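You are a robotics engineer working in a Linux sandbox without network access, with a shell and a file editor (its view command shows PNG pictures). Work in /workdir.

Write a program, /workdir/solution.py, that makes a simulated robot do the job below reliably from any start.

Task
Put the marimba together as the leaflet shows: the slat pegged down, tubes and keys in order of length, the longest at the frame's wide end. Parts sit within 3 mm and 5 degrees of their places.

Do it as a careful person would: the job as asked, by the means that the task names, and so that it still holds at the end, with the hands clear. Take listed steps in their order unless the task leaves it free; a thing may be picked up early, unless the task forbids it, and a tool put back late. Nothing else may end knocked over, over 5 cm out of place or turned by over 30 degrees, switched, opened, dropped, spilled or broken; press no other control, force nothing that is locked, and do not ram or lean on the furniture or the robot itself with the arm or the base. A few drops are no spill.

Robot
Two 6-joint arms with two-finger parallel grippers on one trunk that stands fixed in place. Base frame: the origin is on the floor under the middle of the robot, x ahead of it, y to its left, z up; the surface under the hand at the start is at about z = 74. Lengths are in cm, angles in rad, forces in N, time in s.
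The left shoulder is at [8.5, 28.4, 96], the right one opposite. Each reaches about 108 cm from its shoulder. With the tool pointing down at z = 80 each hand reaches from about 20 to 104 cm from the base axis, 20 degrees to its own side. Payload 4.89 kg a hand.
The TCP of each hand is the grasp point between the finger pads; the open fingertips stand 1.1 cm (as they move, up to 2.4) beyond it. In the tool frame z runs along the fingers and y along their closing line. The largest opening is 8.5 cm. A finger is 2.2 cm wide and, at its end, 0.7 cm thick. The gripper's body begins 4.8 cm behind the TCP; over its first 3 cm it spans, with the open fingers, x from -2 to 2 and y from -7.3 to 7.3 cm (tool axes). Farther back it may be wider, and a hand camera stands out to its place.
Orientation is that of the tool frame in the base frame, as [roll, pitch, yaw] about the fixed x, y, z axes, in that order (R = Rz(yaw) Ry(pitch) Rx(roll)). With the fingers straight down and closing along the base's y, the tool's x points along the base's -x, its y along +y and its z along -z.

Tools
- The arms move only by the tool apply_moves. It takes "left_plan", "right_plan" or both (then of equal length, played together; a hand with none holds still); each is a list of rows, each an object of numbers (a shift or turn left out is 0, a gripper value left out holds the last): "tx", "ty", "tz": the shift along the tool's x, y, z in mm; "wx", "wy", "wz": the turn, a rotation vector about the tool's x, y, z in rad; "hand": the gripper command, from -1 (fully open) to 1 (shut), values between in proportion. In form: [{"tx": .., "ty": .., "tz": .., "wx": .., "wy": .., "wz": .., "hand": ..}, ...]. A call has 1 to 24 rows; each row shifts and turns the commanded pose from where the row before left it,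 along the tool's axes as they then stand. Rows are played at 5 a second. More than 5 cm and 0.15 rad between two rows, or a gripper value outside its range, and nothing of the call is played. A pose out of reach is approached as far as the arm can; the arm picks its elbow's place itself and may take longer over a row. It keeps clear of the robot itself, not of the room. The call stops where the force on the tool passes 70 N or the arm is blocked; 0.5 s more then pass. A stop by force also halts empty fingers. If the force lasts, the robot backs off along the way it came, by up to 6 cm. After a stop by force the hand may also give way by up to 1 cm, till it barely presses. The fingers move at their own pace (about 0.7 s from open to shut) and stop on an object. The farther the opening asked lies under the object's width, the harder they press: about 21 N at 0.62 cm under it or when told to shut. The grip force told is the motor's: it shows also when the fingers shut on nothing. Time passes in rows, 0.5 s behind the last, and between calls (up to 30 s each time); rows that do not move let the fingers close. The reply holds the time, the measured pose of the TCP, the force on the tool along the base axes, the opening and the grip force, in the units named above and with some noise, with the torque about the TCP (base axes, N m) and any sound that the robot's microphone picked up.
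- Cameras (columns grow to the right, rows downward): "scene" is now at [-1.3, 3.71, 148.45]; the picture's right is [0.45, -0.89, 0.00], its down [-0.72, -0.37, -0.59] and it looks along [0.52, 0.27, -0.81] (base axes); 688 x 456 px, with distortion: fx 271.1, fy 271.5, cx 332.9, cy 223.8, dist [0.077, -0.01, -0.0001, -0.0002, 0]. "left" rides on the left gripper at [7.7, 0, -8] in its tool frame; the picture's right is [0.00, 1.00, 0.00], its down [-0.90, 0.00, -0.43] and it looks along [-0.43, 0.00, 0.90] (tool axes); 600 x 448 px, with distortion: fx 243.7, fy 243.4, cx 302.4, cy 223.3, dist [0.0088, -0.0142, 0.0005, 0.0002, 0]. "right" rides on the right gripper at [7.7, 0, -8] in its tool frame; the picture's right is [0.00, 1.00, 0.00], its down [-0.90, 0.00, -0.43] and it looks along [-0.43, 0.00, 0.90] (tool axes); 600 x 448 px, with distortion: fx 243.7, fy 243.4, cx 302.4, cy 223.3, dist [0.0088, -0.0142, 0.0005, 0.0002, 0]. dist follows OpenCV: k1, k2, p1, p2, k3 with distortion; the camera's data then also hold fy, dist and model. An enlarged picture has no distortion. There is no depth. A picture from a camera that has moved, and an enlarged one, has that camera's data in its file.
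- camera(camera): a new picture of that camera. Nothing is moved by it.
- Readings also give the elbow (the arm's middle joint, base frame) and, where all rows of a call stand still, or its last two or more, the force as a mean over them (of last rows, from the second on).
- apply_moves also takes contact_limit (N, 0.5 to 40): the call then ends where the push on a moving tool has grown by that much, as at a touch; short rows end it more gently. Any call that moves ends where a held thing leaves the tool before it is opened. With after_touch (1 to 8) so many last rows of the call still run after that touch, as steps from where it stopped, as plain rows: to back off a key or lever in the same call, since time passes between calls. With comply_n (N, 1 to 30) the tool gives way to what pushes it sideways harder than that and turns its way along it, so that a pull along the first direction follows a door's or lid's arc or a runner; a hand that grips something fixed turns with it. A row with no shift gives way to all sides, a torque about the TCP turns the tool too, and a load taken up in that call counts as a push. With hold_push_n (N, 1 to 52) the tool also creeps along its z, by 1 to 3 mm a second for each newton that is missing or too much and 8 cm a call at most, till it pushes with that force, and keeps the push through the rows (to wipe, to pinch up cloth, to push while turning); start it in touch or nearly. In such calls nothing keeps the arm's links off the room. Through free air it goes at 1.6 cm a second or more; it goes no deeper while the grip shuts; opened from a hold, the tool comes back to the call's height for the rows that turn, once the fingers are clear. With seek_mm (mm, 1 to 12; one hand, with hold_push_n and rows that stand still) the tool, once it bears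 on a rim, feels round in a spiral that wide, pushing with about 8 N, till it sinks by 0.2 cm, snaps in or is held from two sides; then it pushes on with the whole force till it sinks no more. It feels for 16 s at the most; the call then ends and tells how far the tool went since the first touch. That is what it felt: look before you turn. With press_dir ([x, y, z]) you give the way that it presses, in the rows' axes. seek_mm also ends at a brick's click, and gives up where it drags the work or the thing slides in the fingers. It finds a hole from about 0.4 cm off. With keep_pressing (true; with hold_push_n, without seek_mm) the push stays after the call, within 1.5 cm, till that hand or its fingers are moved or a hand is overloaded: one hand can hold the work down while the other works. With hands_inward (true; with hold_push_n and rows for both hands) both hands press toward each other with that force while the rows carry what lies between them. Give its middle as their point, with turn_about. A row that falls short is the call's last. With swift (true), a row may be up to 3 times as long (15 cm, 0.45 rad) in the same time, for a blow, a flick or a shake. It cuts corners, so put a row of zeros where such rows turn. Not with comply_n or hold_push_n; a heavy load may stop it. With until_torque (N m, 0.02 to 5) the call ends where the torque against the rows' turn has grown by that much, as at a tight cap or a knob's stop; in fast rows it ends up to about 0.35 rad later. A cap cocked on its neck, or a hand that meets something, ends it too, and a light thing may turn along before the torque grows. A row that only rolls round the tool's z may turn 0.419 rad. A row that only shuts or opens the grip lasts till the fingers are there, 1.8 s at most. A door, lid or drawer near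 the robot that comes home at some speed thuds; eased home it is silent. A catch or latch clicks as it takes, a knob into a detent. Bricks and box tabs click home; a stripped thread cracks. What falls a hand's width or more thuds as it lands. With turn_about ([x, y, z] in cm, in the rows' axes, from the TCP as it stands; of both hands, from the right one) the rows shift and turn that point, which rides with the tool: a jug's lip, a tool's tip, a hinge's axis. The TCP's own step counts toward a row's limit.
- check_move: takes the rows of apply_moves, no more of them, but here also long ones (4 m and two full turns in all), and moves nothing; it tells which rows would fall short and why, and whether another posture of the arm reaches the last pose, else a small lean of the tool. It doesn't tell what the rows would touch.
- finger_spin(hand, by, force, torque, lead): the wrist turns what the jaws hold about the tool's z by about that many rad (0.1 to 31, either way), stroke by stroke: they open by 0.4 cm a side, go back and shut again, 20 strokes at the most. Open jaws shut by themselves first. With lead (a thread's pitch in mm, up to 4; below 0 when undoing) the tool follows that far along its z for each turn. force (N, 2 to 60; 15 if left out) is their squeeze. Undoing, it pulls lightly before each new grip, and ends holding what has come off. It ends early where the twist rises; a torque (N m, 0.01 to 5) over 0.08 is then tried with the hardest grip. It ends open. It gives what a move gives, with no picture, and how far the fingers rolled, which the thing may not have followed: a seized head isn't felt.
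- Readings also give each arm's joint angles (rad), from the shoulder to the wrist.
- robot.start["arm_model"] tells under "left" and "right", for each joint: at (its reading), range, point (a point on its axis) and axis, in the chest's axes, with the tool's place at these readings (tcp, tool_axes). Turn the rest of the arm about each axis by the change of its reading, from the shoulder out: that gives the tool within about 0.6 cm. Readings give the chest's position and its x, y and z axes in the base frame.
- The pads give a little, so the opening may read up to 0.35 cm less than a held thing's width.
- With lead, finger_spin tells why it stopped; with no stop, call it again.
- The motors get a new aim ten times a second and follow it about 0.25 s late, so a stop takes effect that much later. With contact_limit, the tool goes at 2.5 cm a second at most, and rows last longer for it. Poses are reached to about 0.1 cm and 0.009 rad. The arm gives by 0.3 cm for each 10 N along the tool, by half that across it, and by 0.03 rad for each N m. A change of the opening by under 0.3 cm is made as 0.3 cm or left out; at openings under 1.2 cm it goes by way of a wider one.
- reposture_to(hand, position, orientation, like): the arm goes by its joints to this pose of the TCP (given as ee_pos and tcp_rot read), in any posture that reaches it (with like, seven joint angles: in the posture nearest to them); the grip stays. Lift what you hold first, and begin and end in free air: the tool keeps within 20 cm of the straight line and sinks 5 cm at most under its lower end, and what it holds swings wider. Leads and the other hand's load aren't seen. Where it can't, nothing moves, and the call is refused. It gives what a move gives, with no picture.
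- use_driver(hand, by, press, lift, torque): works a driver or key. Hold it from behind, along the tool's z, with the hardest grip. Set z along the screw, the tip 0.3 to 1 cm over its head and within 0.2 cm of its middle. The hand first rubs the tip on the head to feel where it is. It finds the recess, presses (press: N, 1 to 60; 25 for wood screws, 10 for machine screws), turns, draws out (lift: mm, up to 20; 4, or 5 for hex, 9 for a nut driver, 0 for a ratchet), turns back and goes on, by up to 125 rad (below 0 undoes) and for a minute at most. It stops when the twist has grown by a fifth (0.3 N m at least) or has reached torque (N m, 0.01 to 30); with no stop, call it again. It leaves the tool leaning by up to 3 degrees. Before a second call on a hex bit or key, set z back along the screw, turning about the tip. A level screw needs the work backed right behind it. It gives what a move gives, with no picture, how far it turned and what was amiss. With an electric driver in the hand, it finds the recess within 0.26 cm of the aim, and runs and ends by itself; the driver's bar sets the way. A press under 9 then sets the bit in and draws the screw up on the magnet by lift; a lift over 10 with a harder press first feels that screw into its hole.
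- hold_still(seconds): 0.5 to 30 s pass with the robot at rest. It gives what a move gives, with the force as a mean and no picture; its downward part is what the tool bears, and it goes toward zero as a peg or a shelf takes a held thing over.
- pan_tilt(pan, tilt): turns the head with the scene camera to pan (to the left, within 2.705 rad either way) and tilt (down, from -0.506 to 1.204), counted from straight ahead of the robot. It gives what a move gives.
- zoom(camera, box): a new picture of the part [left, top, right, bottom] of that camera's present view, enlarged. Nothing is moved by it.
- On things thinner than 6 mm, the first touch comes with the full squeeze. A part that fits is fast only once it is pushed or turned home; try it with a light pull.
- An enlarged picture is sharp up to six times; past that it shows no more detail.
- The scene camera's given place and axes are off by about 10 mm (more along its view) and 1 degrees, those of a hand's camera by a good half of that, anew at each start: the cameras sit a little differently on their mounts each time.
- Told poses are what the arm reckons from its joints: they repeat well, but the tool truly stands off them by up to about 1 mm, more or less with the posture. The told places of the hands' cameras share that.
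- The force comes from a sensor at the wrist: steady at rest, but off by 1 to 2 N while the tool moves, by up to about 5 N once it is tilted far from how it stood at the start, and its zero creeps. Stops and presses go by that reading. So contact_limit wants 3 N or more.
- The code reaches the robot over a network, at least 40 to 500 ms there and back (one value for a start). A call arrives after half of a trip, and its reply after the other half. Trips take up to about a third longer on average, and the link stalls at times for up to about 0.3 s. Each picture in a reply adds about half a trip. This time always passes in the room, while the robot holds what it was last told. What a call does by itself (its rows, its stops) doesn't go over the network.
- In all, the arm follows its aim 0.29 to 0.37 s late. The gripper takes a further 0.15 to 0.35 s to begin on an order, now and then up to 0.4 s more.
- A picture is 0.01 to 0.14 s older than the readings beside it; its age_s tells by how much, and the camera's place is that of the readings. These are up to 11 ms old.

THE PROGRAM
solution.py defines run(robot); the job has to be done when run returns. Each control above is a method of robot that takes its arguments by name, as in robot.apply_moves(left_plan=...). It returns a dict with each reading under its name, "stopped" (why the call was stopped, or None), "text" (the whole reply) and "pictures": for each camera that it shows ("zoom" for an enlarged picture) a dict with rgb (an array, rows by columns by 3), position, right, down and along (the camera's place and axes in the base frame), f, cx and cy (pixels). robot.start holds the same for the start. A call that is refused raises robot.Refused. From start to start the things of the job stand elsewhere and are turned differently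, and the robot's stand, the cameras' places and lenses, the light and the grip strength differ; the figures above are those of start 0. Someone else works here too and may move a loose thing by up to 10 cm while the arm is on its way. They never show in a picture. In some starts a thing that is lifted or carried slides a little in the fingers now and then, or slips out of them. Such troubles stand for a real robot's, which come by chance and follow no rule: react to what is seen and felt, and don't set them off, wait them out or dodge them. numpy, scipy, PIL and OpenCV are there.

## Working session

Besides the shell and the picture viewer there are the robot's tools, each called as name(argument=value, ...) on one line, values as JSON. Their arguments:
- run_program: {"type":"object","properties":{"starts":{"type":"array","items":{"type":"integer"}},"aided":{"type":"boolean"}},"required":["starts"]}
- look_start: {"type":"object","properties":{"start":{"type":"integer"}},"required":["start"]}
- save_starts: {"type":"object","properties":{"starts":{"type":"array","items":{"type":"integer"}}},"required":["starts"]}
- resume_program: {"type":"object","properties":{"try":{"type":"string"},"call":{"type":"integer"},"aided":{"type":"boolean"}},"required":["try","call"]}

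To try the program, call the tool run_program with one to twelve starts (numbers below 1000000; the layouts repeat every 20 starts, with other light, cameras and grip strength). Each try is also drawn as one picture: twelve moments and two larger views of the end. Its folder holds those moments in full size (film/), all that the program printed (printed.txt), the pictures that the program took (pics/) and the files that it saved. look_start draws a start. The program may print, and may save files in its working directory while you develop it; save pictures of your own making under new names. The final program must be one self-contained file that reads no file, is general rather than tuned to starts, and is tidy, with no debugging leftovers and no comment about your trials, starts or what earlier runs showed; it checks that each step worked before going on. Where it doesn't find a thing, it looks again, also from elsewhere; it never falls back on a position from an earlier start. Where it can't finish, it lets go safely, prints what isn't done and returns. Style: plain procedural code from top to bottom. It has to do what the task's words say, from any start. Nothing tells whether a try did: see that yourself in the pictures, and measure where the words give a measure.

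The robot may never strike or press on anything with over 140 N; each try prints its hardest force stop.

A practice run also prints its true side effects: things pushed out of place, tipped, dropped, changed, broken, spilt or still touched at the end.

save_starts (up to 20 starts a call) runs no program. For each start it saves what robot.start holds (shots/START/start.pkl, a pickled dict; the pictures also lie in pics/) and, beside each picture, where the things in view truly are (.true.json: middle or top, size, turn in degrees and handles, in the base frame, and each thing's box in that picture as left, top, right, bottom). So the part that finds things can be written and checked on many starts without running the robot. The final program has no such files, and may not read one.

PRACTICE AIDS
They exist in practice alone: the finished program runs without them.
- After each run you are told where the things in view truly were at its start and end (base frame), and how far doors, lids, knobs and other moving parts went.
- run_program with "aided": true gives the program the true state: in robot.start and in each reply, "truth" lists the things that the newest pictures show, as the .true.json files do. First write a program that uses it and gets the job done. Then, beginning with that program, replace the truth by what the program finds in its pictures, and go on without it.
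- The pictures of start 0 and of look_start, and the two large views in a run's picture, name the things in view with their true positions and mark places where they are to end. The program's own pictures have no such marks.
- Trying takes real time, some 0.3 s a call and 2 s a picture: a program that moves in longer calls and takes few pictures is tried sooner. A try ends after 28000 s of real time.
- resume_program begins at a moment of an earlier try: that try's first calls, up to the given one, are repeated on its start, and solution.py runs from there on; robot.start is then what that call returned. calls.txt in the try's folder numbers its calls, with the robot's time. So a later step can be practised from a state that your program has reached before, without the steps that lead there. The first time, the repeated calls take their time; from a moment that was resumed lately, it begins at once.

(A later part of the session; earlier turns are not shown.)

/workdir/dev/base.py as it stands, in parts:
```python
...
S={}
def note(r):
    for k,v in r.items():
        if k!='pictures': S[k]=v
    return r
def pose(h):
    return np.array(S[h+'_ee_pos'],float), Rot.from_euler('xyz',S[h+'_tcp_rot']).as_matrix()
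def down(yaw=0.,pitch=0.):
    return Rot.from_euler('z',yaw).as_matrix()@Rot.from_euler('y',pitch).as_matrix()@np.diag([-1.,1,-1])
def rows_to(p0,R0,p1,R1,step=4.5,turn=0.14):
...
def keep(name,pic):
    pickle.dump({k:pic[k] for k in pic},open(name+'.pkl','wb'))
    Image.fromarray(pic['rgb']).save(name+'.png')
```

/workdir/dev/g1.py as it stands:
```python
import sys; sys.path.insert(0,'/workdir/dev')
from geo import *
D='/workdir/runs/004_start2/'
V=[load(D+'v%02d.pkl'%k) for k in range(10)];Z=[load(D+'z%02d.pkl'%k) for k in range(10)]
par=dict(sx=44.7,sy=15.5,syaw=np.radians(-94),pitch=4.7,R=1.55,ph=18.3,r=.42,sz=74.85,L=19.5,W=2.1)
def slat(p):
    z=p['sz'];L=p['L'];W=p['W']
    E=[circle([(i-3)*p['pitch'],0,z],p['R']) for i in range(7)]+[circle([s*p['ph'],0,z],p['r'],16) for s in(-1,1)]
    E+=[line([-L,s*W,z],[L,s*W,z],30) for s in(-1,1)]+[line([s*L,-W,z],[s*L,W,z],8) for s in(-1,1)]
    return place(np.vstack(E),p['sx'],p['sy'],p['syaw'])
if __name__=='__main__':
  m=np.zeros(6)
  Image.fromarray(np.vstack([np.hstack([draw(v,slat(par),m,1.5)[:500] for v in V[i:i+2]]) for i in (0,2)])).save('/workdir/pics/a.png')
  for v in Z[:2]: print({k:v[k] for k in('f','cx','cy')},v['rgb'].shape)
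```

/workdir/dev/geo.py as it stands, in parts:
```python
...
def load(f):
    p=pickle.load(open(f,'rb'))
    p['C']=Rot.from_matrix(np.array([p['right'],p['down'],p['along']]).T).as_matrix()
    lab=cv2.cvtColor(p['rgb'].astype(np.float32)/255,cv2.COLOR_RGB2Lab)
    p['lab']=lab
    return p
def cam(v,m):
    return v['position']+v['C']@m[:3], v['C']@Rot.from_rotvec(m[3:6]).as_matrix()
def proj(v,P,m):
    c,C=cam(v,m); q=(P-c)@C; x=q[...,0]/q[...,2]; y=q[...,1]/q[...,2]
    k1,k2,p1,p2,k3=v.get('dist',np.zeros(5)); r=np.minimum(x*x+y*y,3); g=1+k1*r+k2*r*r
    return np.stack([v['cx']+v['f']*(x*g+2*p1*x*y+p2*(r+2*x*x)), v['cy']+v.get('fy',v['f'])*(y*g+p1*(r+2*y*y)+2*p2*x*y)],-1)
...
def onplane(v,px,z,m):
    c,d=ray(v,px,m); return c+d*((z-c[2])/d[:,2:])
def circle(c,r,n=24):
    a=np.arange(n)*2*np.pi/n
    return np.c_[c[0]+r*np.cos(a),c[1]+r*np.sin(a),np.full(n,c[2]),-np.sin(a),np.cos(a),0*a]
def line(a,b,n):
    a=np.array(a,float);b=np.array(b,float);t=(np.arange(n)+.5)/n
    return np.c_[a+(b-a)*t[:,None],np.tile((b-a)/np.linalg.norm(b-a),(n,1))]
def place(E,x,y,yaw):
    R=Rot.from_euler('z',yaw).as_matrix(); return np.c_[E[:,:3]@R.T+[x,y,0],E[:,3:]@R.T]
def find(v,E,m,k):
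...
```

View /workdir/pics/a.png

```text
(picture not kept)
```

```bash
cd /workdir; cat > dev/g2.py <<'E'
from g1 import *
par.update(fx=62.1,fy=16.3,fyaw=np.radians(-83),fz=85.5,fh=18.3,fr=.43)
par.update({'m%d'%i:0. for i in range(6)})
M=lambda p:np.array([p['m%d'%i] for i in range(6)])
obs=[(0,'s',1,263,236),(0,'s',-1,627,260),(1,'s',1,240,213),(1,'s',-1,639,241),(2,'s',1,487,66),(3,'s',-1,434,93),(3,'s',1,305,428),(0,'f',-1,682,425),(2,'f',1,211,160),(3,'f',-1,630,122)]
zobs=[(5,1,74,150),(7,-1,334,290),(8,1,291,283)]
def pt(p,o,s):
    h=p['ph'] if o=='s' else p['fh']
    return np.array([p[o+'x']+s*h*np.cos(p[o+'yaw']),p[o+'y']+s*h*np.sin(p[o+'yaw']),p[o+'z']])
def solve(f,names,**kw):
    r=least_squares(lambda x:f({**par,**dict(zip(names,x))}),[par[n] for n in names],x_scale='jac',**kw); par.update(zip(names,r.x)); return r
ms=['m%d'%i for i in range(6)]
r=solve(lambda p:np.concatenate([proj(V[k],pt(p,o,s),M(p))-((np.array([x,y])+.5)/1.5-.5) for k,o,s,x,y in obs]+[(proj(Z[k],pt(p,'f',s),M(p))-[x,y])/2 for k,s,x,y in zobs]),ms+['sx','sy','syaw','ph','fx','fy','fyaw','fz','fh'])
print(r.fun,{k:round(v,3) for k,v in par.items()})
def model(p): return np.vstack([slat(p)]+[circle(pt(p,'f',s),p['fr'],32) for s in(-1,1)])
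def fit(model,views,names,ks):
  for k in ks:
    O=[find(v,model(par),M(par),k*(1 if 'dist' in v else 1.6)) for v in views]
    def f(p):
        E=model(p)[:,:3]
        return np.concatenate([((proj(v,E[ok],M(p))-q[ok])*n[ok]).sum(1) for v,(q,n,ok) in zip(views,O)])
    r=solve(f,names,loss='cauchy',f_scale=.4,max_nfev=30)
    print(k,len(r.fun),np.median(abs(r.fun)))
  print({k:round(float(par[k]),4) for k in names})
if __name__=='__main__':
  fit(model,V[:9]+Z[:9],ms+['sx','sy','syaw','ph','fx','fy','fyaw','fz','fh','pitch','R','r','sz','L','W','fr'],[4,3,2,1.5])
  pickle.dump(par,open('/workdir/dev/par.pkl','wb'))
  def ortho(v,z,res=40):
    u,w=np.meshgrid(np.arange(-22,22,1/res),np.arange(-8,8,1/res))
    P=np.stack([u,w,0*u+z],-1)@Rot.from_euler('z',par['fyaw']).as_matrix().T+[par['fx'],par['fy'],0]
    q=proj(v,P,M(par)).astype(np.float32); return cv2.remap(v['rgb'],q[...,0],q[...,1],cv2.INTER_CUBIC)
  Image.fromarray(np.vstack([ortho(V[4],88),ortho(V[6],88)//2+ortho(V[8],88)//2])).save('/workdir/pics/a.png')
E
cd dev; python3 g2.py
```

```text
[ 0.209  0.451 -0.9   -0.368  0.019  0.403  0.366  0.068  0.347 -0.203  0.439 -0.261 -0.521 -0.009 -0.049 -0.027  0.211  0.045  0.109 -0.003 -0.321  0.19   0.057 -0.018 -0.014 -0.231] {'sx': np.float64(44.661), 'sy': np.float64(15.425), 'syaw': np.float64(-1.643), 'pitch': 4.7, 'R': 1.55, 'ph': np.float64(18.379), 'r': 0.42, 'sz': 74.85, 'L': 19.5, 'W': 2.1, 'fx': np.float64(62.107), 'fy': np.float64(16.185), 'fyaw': np.float64(-1.448), 'fz': np.float64(84.392), 'fh': np.float64(18.38), 'fr': 0.43, 'm0': np.float64(0.409), 'm1': np.float64(0.483), 'm2': np.float64(1.222), 'm3': np.float64(-0.012), 'm4': np.float64(-0.006), 'm5': np.float64(0.009)}
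4 2840 0.19262310323009207
3 2839 0.1795962657590626
2 2839 0.18047651116596874
1.5 2834 0.180201183734965
{'m0': 0.3377, 'm1': 0.5816, 'm2': 1.1584, 'm3': -0.0095, 'm4': -0.0028, 'm5': 0.0075, 'sx': 44.6734, 'sy': 15.4197, 'syaw': -1.6421, 'ph': 18.3916, 'fx': 62.1249, 'fy': 16.1907, 'fyaw': -1.448, 'fz': 84.4511, 'fh': 18.4215, 'pitch': 4.7959, 'R': 1.5784, 'r': 0.42, 'sz': 74.888, 'L': 19.4764, 'W': 2.077, 'fr': 0.4419}
```

View /workdir/pics/a.png

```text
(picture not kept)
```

```bash
cd /workdir/dev; cat > g3.py <<'E'
import g2
from g2 import *
par.update(pickle.load(open('par.pkl','rb')))
par.update(v0=4.93,k=0.0604,wf=.48,zf=87.6,uf=17.0,ur=20.,zr=87.45,wr=.5,wc=1.1,pr=.2,pp=4.8,pv=4.93,pk=.0604,zs=77.6,ws=.4,zb=85.8,zfoot=75.2,wfoot=1.1)
def frame(p):
    E=[]
    v=lambda u:p['v0']-p['k']*u
    for s in(-1,1):
        for e in(-1,1):
            E.append(line([-16.5,s*v(-16.5)+e*p['wf'],p['zf']],[16.5,s*v(16.5)+e*p['wf'],p['zf']],50))
            u=e*p['uf'];E.append(line([u,s*v(u)-.35,p['zf']],[u,s*v(u)+.35,p['zf']],5))
            u=e*p['ur'];E.append(line([u,s*v(u)-.35,p['zr']],[u,s*v(u)+.35,p['zr']],5))
            for g in(-1,1):E.append(line([e*17.3,s*v(e*17.3)+g*p['wr'],p['zr']],[e*19.8,s*v(e*19.8)+g*p['wr'],p['zr']],6))
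            E.append(line([s*18.4+e*p['wc'],-3,p['fz']],[s*18.4+e*p['wc'],3,p['fz']],14))
            E.append(line([-16.5,s*v(-16.5)+e*p['ws'],p['zs']],[16.5,s*v(16.5)+e*p['ws'],p['zs']],30))
        E.append(circle([s*18.4,0,p['fz']],p['fr'],24))
    return place(np.vstack(E),p['fx'],p['fy'],p['fyaw'])
if __name__=='__main__':
  fit(frame,V[2:9]+Z[2:9],'v0 k wf zf uf ur zr wr wc'.split(),[3,2,1.5])
  fit(lambda p:np.vstack([frame(p),slat(p)]),V[:9]+Z[:9],ms+'fx fy fyaw sx sy syaw sz fz v0 k wf zf uf ur zr wr wc'.split(),[1.5])
  pickle.dump(par,open('par3.pkl','wb'))
  Rf=Rot.from_euler('z',par['fyaw']).as_matrix();o=np.array([par['fx'],par['fy'],0])
  def grid(im,x0,y0,res,sy=1):
    for x in range(int(np.ceil(x0)),int(x0+im.shape[1]/res)+1):
        for y in range(-200,200):
            r=(y-y0)*res*sy
            if 0<=r<im.shape[0]:
                cv2.circle(im,(int(round((x-x0)*res)),int(round(r))),1,(0,255,255),-1)
                if x%2==0 and y%2==0: cv2.putText(im,f'{x},{y}',(int((x-x0)*res)+2,int(r)-2),0,.35,(0,255,255))
    return im
  def samp(v,P,m):
    q=proj(v,P,m).astype(np.float32); return cv2.remap(v['rgb'],q[...,0],q[...,1],cv2.INTER_CUBIC)
  res=75
  u,z=np.meshgrid(np.arange(-11,11,1/res),np.arange(90.2,85,-1/res))
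  a=grid(samp(Z[9],np.stack([u,-(par['v0']-par['k']*u),z],-1)@Rf.T+o,M(par)),-11,90.2,res,-1)
  res=37.5
  u,z=np.meshgrid(np.arange(-22,22,1/res),np.arange(90.2,73,-1/res))
  b=grid(samp(V[9],np.stack([u,-(par['v0']-par['k']*u)-.5,z],-1)@Rf.T+o,M(par)),-22,90.2,res,-1)
  Image.fromarray(np.vstack([a[:,:1650],b[:,:1650]])).save('/workdir/pics/a.png')
  # keys
  K=[load(D+'v10.pkl'),load(D+'z10.pkl')]
  for x,y,yaw,L in [(65.6,53,0,21),(60.2,51.1,-3,16.8),(52.7,57.3,2,19.95)]:
    par.update(kx=x,ky=y,kyaw=np.radians(yaw+90),kL=L/2,kW=1.5,kh=.276*L,kr=.3)
    def key(p):
        z=75.1;L=p['kL'];W=p['kW']
        E=[circle([s*p['kh'],0,z],p['kr'],16) for s in(-1,1)]
        E+=[line([-L,s*W,z],[L,s*W,z],30) for s in(-1,1)]+[line([s*L,-W,z],[s*L,W,z],8) for s in(-1,1)]
        return place(np.vstack(E),p['kx'],p['ky'],p['kyaw'])
    fit(key,K,'kx ky kyaw kL kW kh kr'.split(),[3,1.5])
E
python3 g3.py | tail -15
```

```text
3 2680 0.6325315175578046
2 2514 0.4692485655575493
1.5 2332 0.4056561391905861
{'v0': 4.87, 'k': 0.0629, 'wf': 0.4245, 'zf': 87.4176, 'uf': 17.0315, 'ur': 19.8874, 'zr': 87.2903, 'wr': 0.3753, 'wc': 1.0937}
1.5 4935 0.24844461482079805
{'m0': 0.3277, 'm1': 0.5719, 'm2': 1.194, 'm3': -0.0095, 'm4': -0.0025, 'm5': 0.0077, 'fx': 62.1088, 'fy': 16.1903, 'fyaw': -1.4482, 'sx': 44.6735, 'sy': 15.422, 'syaw': -1.6421, 'sz': 74.8574, 'fz': 84.4547, 'v0': 4.8523, 'k': 0.0627, 'wf': 0.4214, 'zf': 87.4541, 'uf': 17.0133, 'ur': 19.8543, 'zr': 87.3194, 'wr': 0.3736, 'wc': 1.0892}
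3 121 1.273346023201957
1.5 108 0.22668466505976148
{'kx': 65.5774, 'ky': 52.9818, 'kyaw': 1.5619, 'kL': 10.5624, 'kW': 1.5051, 'kh': 6.1772, 'kr': 0.143}
3 163 0.3458967867590047
1.5 157 0.34602952888223965
{'kx': 60.2123, 'ky': 51.0471, 'kyaw': 1.5145, 'kL': 8.3563, 'kW': 1.4937, 'kh': 3.6473, 'kr': 1.3932}
3 150 0.7534722637655715
1.5 135 0.18593226986027145
{'kx': 52.7519, 'ky': 57.2373, 'kyaw': 1.5999, 'kL': 9.9201, 'kW': 1.4719, 'kh': 5.8836, 'kr': 0.1104}
```

View /workdir/pics/a.png

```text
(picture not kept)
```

```bash
cd /workdir/dev; sed -i 's/v0=4.93,k=0.0604/v0=5.8,k=0.064/; s/zf=87.6/zf=87.5/; s/zr=87.45/zr=87.35/; s/kh=.276\*L/kh=.323*L/' g3.py; sed -i 's/Image.fromarray(np.vstack(\[a\[:,:1650\],b\[:,:1650\]\])).save/Image.fromarray(np.vstack([a[:,:1000],b[:,:1000]])).save/' g3.py; python3 g3.py | tail -15
```

```text
3 3147 0.4585710674976947
2 3150 0.4245709218084792
1.5 3001 0.3810141790658145
{'v0': 5.6996, 'k': 0.0625, 'wf': 0.4513, 'zf': 87.5733, 'uf': 17.0159, 'ur': 19.9852, 'zr': 87.3388, 'wr': 0.4797, 'wc': 1.0937}
1.5 5675 0.2534763955119415
{'m0': 0.3259, 'm1': 0.5881, 'm2': 1.1471, 'm3': -0.0094, 'm4': -0.0025, 'm5': 0.0077, 'fx': 62.1093, 'fy': 16.1869, 'fyaw': -1.4483, 'sx': 44.6695, 'sy': 15.4213, 'syaw': -1.6422, 'sz': 74.8952, 'fz': 84.5025, 'v0': 5.6881, 'k': 0.0625, 'wf': 0.4523, 'zf': 87.6205, 'uf': 17.0032, 'ur': 19.9659, 'zr': 87.3836, 'wr': 0.477, 'wc': 1.0899}
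3 160 0.9914592501024737
1.5 138 0.2419905523858329
{'kx': 65.5932, 'ky': 53.0284, 'kyaw': 1.5619, 'kL': 10.6274, 'kW': 1.5088, 'kh': 6.7599, 'kr': 0.3437}
3 216 0.3603562071702659
1.5 215 0.35827122895496094
{'kx': 60.2203, 'ky': 51.0406, 'kyaw': 1.5156, 'kL': 8.3701, 'kW': 1.4943, 'kh': 5.3962, 'kr': 0.3552}
3 204 0.26750282795856595
1.5 198 0.20922574433289204
{'kx': 52.7519, 'ky': 57.2545, 'kyaw': 1.5992, 'kL': 9.9454, 'kW': 1.4787, 'kh': 6.3071, 'kr': 0.3336}
```

View /workdir/pics/a.png

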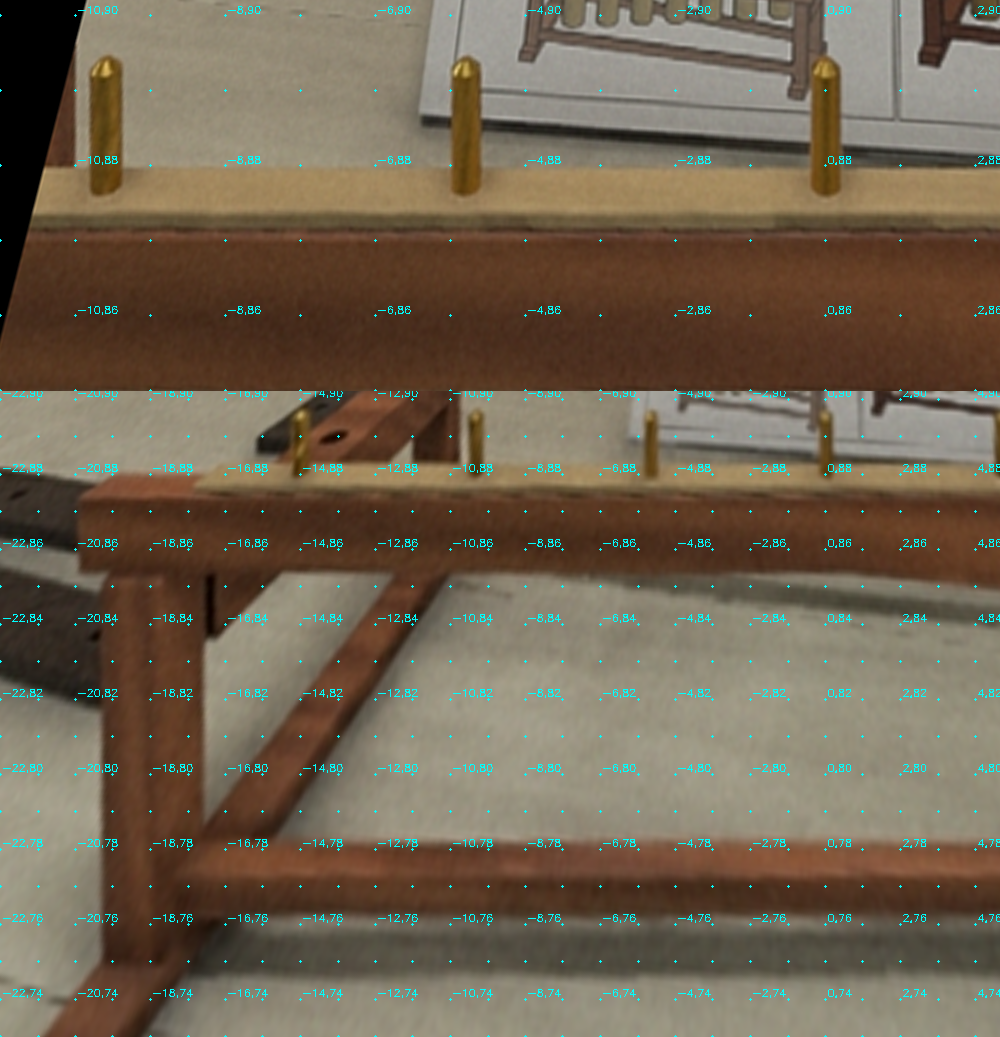

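```bash
cd /workdir
cat > dev/col.py <<'E'
from geo import *
import json
rows={}
for s in range(20):
    st=pickle.load(open(f'/workdir/shots/{s}/start.pkl','rb'))
    for c in ['left','right','scene']:
        v=st['pictures'][c]; v['C']=Rot.from_matrix(np.array([v['right'],v['down'],v['along']]).T).as_matrix()
        th=json.load(open(f'/workdir/shots/{s}/pics/000_{c}.true.json'))['things']
        L=np.log(cv2.GaussianBlur(v['rgb'].astype(np.float32),(0,0),.8)+6)
        F=np.stack([L[...,1],L[...,0]-L[...,1],L[...,1]-L[...,2]],-1)
        H,W=F.shape[:2]; yy,xx=np.mgrid[:H,:W]
        P=onplane(v,np.c_[xx.ravel(),yy.ravel()],74,np.zeros(6)).reshape(H,W,3)
        f=th[0]['centre']
        m=(abs(P[...,0]-f[0]+5)<22)&(abs(P[...,1]-f[1])<55)
        if c!='scene': m&=yy<255
        t=np.median(F[m],0); rows.setdefault('tab'+c,[]).append(t)
        rows.setdefault('all'+c,[]).append(F[m]-t)
for c in ['left','right','scene']: a=np.array(rows['tab'+c]);print(c,a.min(0),a.max(0))
A=np.vstack(rows['allleft']+rows['allright'])
def hist(x,y,rx,ry):
    h=np.histogram2d(y,x,[250,250],[ry,rx])[0]; im=cv2.applyColorMap((np.log1p(h)/np.log1p(h.max())*255).astype(np.uint8),cv2.COLORMAP_TURBO)[...,::-1]
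    im=cv2.resize(im,(500,500),interpolation=0)
    for a in np.arange(-2,2,.2):
        X=int((a-rx[0])/(rx[1]-rx[0])*500);Y=int((a-ry[0])/(ry[1]-ry[0])*500)
        cv2.line(im,(X,0),(X,500),(120,120,120));cv2.line(im,(0,Y),(500,Y),(120,120,120));cv2.putText(im,'%.1f'%a,(X,10),0,.35,(255,255,255));cv2.putText(im,'%.1f'%a,(0,Y),0,.35,(255,255,255))
    return im
Image.fromarray(np.hstack([hist(A[:,1],A[:,2],(-.2,1.3),(-.5,1.2)),hist(A[:,0],A[:,2],(-2,.5),(-.5,1.2))])).save('/workdir/pics/a.png')
E
cd dev; python3 col.py
```

```text
left [4.663 0.035 0.146] [4.957 0.119 0.224]
right [4.653 0.006 0.15 ] [5.112 0.121 0.255]
scene [ 4.611 -0.012  0.152] [4.986 0.124 0.246]
```

View /workdir/pics/a.png

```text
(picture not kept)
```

```bash
cd /workdir
cd dev; cat > g4.py <<'E'
from geo import *
v=load('/workdir/runs/004_start2/z15.pkl')
P=np.array([[42.5,-31.3,82],[48.2,-30.6,78.2],[55.2,-17,78.2],[67.3,-26.38,75.1]]);q=np.array([[496,297],[348,252],[264,401],[27,296]])
r=least_squares(lambda m:np.r_[(proj(v,P,m)-q).ravel(),m[:3]/.6,m[3:]/.01],np.zeros(6));print(r.x,r.fun);m=r.x
out=[]
for c in P[:2]:
    d=c-cam(v,m)[0];print('elev',np.degrees(np.arctan2(-d[2],np.hypot(*d[:2]))));e=np.array([d[1],-d[0],0]);e/=np.linalg.norm(e)
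    u,z=np.meshgrid(np.arange(-2.5,2.5,1/70),np.arange(84,73,-1/70))
    q=proj(v,np.stack([c[0]+u*e[0],c[1]+u*e[1],z],-1),m).astype(np.float32); im=cv2.remap(v['rgb'],q[...,0],q[...,1],cv2.INTER_CUBIC)
    for x in range(35,350,35):
        for y in range(0,770,35): cv2.circle(im,(x,y),1,(0,255,255),-1)
    for y in range(70,770,70): cv2.putText(im,str(10-y//70),(2,y+4),0,.4,(0,255,255))
    out.append(im)
Image.fromarray(np.hstack(out+[np.pad(np.array(Image.open('/workdir/runs/004_start2/gripper.png'))[:,:450],((0,770-452),(0,0),(0,0)))])).save('/workdir/pics/a.png')
E
python3 g4.py
```

```text
[-0.694 -0.118  0.917 -0.004  0.002  0.003] [-0.62   0.05   0.384 -0.189  0.448  0.464 -0.093 -0.271 -1.157 -0.196  1.529 -0.367  0.249  0.264]
elev 34.83490077823295
elev 40.952031568486476
```

View /workdir/pics/a.png

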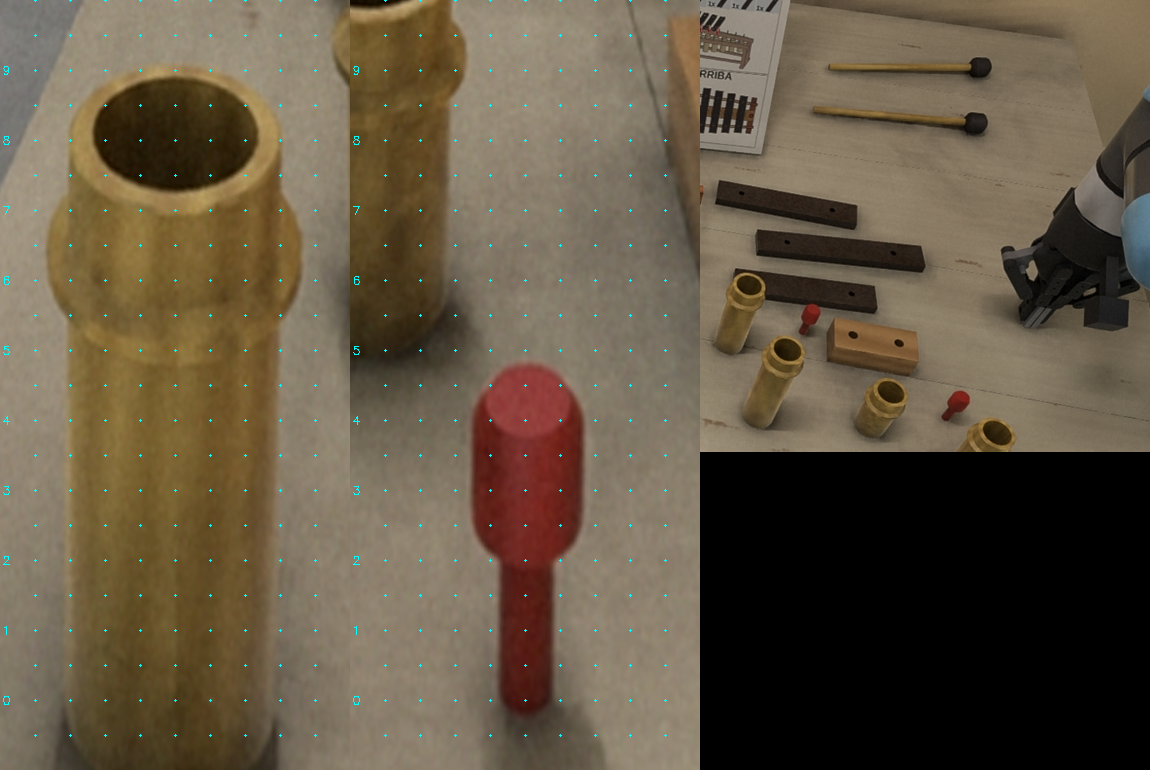

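```bash
cd /workdir
cat dev/base.py > solution.py; cat >> solution.py <<'E'
A={}
def mv(robot,h,*ways,step=4.5,**kw):
    p0,R0=A[h];rows=[];s=p0
    for p,R in ways:
        p=np.array(p,float);rows+=rows_to(p0,R0,p,R,step);p0,R0=p,R
    if not kw: rows+=[{'tx':0}]*2
    for i in range(0,len(rows),24):
        r=note(robot.apply_moves(**{h+'_plan':rows[i:i+24]},**kw))
        if r['stopped']: break
    A[h]=(p0,R0);p,R=pose(h)
    print(h,np.round(p0,2),'err',np.round(p-p0,2),np.round(Rot.from_matrix(R@R0.T).as_rotvec()*1000,0),S[h+'_force'],S[h+'_opening'],(r['stopped'] or '')[:70])
    if r['stopped']:
        d=(p0-s)/np.linalg.norm(p0-s);A[h]=(s+d*((p-s)@d),R0)
    return r
def grip(robot,h,w):
    note(robot.apply_moves(**{h+'_plan':[{'hand':1-w/4.25}]}));print('grip',w,S[h+'_opening'],S[h+'_grip_force'],S[h+'_force'])
def shot(robot,h,n):
    r=robot.camera(camera=h); pic=dict(r['pictures'][h]); pic['tool']=pose(h); pic['opening']=S[h+'_opening']; keep(n,pic)
    print(n,[(t['centre'],t['yaw'],t['tilt']) for t in r['truth'] if t['centre'][2]>80 and 'frame' not in t['name']], [k for k in r if k not in('truth',)][:5])
def run(robot):
    note(robot.start)
    for h in('left','right'):A[h]=pose(h)
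    rng=np.random.default_rng(0);h='left'
    for trick in (0,1):
      for i in range(6):
        p=np.array([50,20,100])+rng.uniform(-3,3,3);R=down(rng.uniform(-.3,.3))
        if trick: mv(robot,h,(p+[.4,.4,.4],R@Rot.from_rotvec([.03,.03,.03]).as_matrix()),(p,R))
        else: mv(robot,h,(p,R))
    R=down(-1.6422);c=np.array([44.67,15.42,0]);up=lambda c,z:[c[0],c[1],z]
    mv(robot,h,(up(c,95),R));grip(robot,h,5.8);mv(robot,h,(up(c,82),R));shot(robot,h,'s0');mv(robot,h,(up(c,76.4),R),step=2);grip(robot,h,0)
    mv(robot,h,(up(c,95),R),step=3);shot(robot,h,'s1')
    fy=-1.4483;f=np.array([62.11,16.19,0]);R=down(fy);U=np.array([np.cos(fy),np.sin(fy),0])
    mv(robot,h,(up(f,95),R),(up(f,87.6),R),step=3);shot(robot,h,'s2')
    mv(robot,h,(up(f,86.5),R),step=.15,contact_limit=4);grip(robot,h,5.5);mv(robot,h,(up(f,100),R),(up(f-14*U,100),down(fy+np.pi/2)));shot(robot,h,'s3')
    mv(robot,h,([45,50,102],down()))
    h='right';c=[48.2,-30.6];R=down(np.pi*.75)
    mv(robot,h,(up(c,97),R));grip(robot,h,3);mv(robot,h,(up(c,82),R));shot(robot,h,'p0');mv(robot,h,(up(c,79.2),R),step=1);grip(robot,h,0);mv(robot,h,(up(c,97),R),step=3);shot(robot,h,'p1')
    c=f+18.4*U;R=down(fy+np.pi)
    mv(robot,h,(up(c,97),R),(up(c,91.2),R),step=3);shot(robot,h,'p2')
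    r=mv(robot,h,(up(c,87.7),R),step=.2,contact_limit=4);shot(robot,h,'p3')
    r=note(robot.apply_moves(right_plan=[{'tx':0}]*4,hold_push_n=12,seek_mm=3));print(r['stopped'],r['text'][:200],r['text'][-400:],S['right_ee_pos'],S['right_force']);A[h]=(pose(h)[0],R)
    grip(robot,h,3);mv(robot,h,(up(c,97),R));shot(robot,h,'p4');mv(robot,h,([50,-30,102],down()))
    h='left';c=[44.6,57.9];R=down(0.9)
    mv(robot,h,(up(c,100),R));grip(robot,h,5);mv(robot,h,(up(c,89),R));shot(robot,h,'t0');mv(robot,h,(up(c,84.7+1.2),R),step=1);grip(robot,h,0);mv(robot,h,(up(c,103),R),step=3);shot(robot,h,'t1')
    c=f-9.6*U;R=down(fy)
    mv(robot,h,(up(c,103),R),(up(c,85.4+11.9+.6),R),step=3);shot(robot,h,'t2')
    r=mv(robot,h,(up(c,88.2),R),step=.45,contact_limit=4);shot(robot,h,'t3')
    if pose(h)[0][2]>92:
        r=note(robot.apply_moves(left_plan=[{'tx':0}]*4,hold_push_n=6,seek_mm=4));print(r['stopped'],r['text'][:200],r['text'][-400:],S['left_ee_pos'],S['left_force']);A[h]=(pose(h)[0],R)
        c=pose(h)[0];r=mv(robot,h,(up(c,88.2),R),step=.45,contact_limit=4)
    grip(robot,h,4.5);mv(robot,h,(up(c,100),R));shot(robot,h,'t4')
    c=[65.59,53.0];R=down(1.5619-np.pi)
    mv(robot,h,(up(c,100),R),(up(c,82),R));shot(robot,h,'k0');mv(robot,h,(up(c,76.55),R),step=2);grip(robot,h,0);mv(robot,h,(up(c,97),R),step=3);shot(robot,h,'k1')
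    c=f-14.4*U;R=down(fy+np.pi/2)
    mv(robot,h,(up(c,97),R),(up(c,89.4+2.55+.5),R),step=3);shot(robot,h,'k2')
    r=mv(robot,h,(up(c,89.9),R),step=.15,contact_limit=4);shot(robot,h,'k3');grip(robot,h,4);mv(robot,h,(up(c,100),R));shot(robot,h,'k4')
    print(' '*3000)
E
```

```text
(no output)
```

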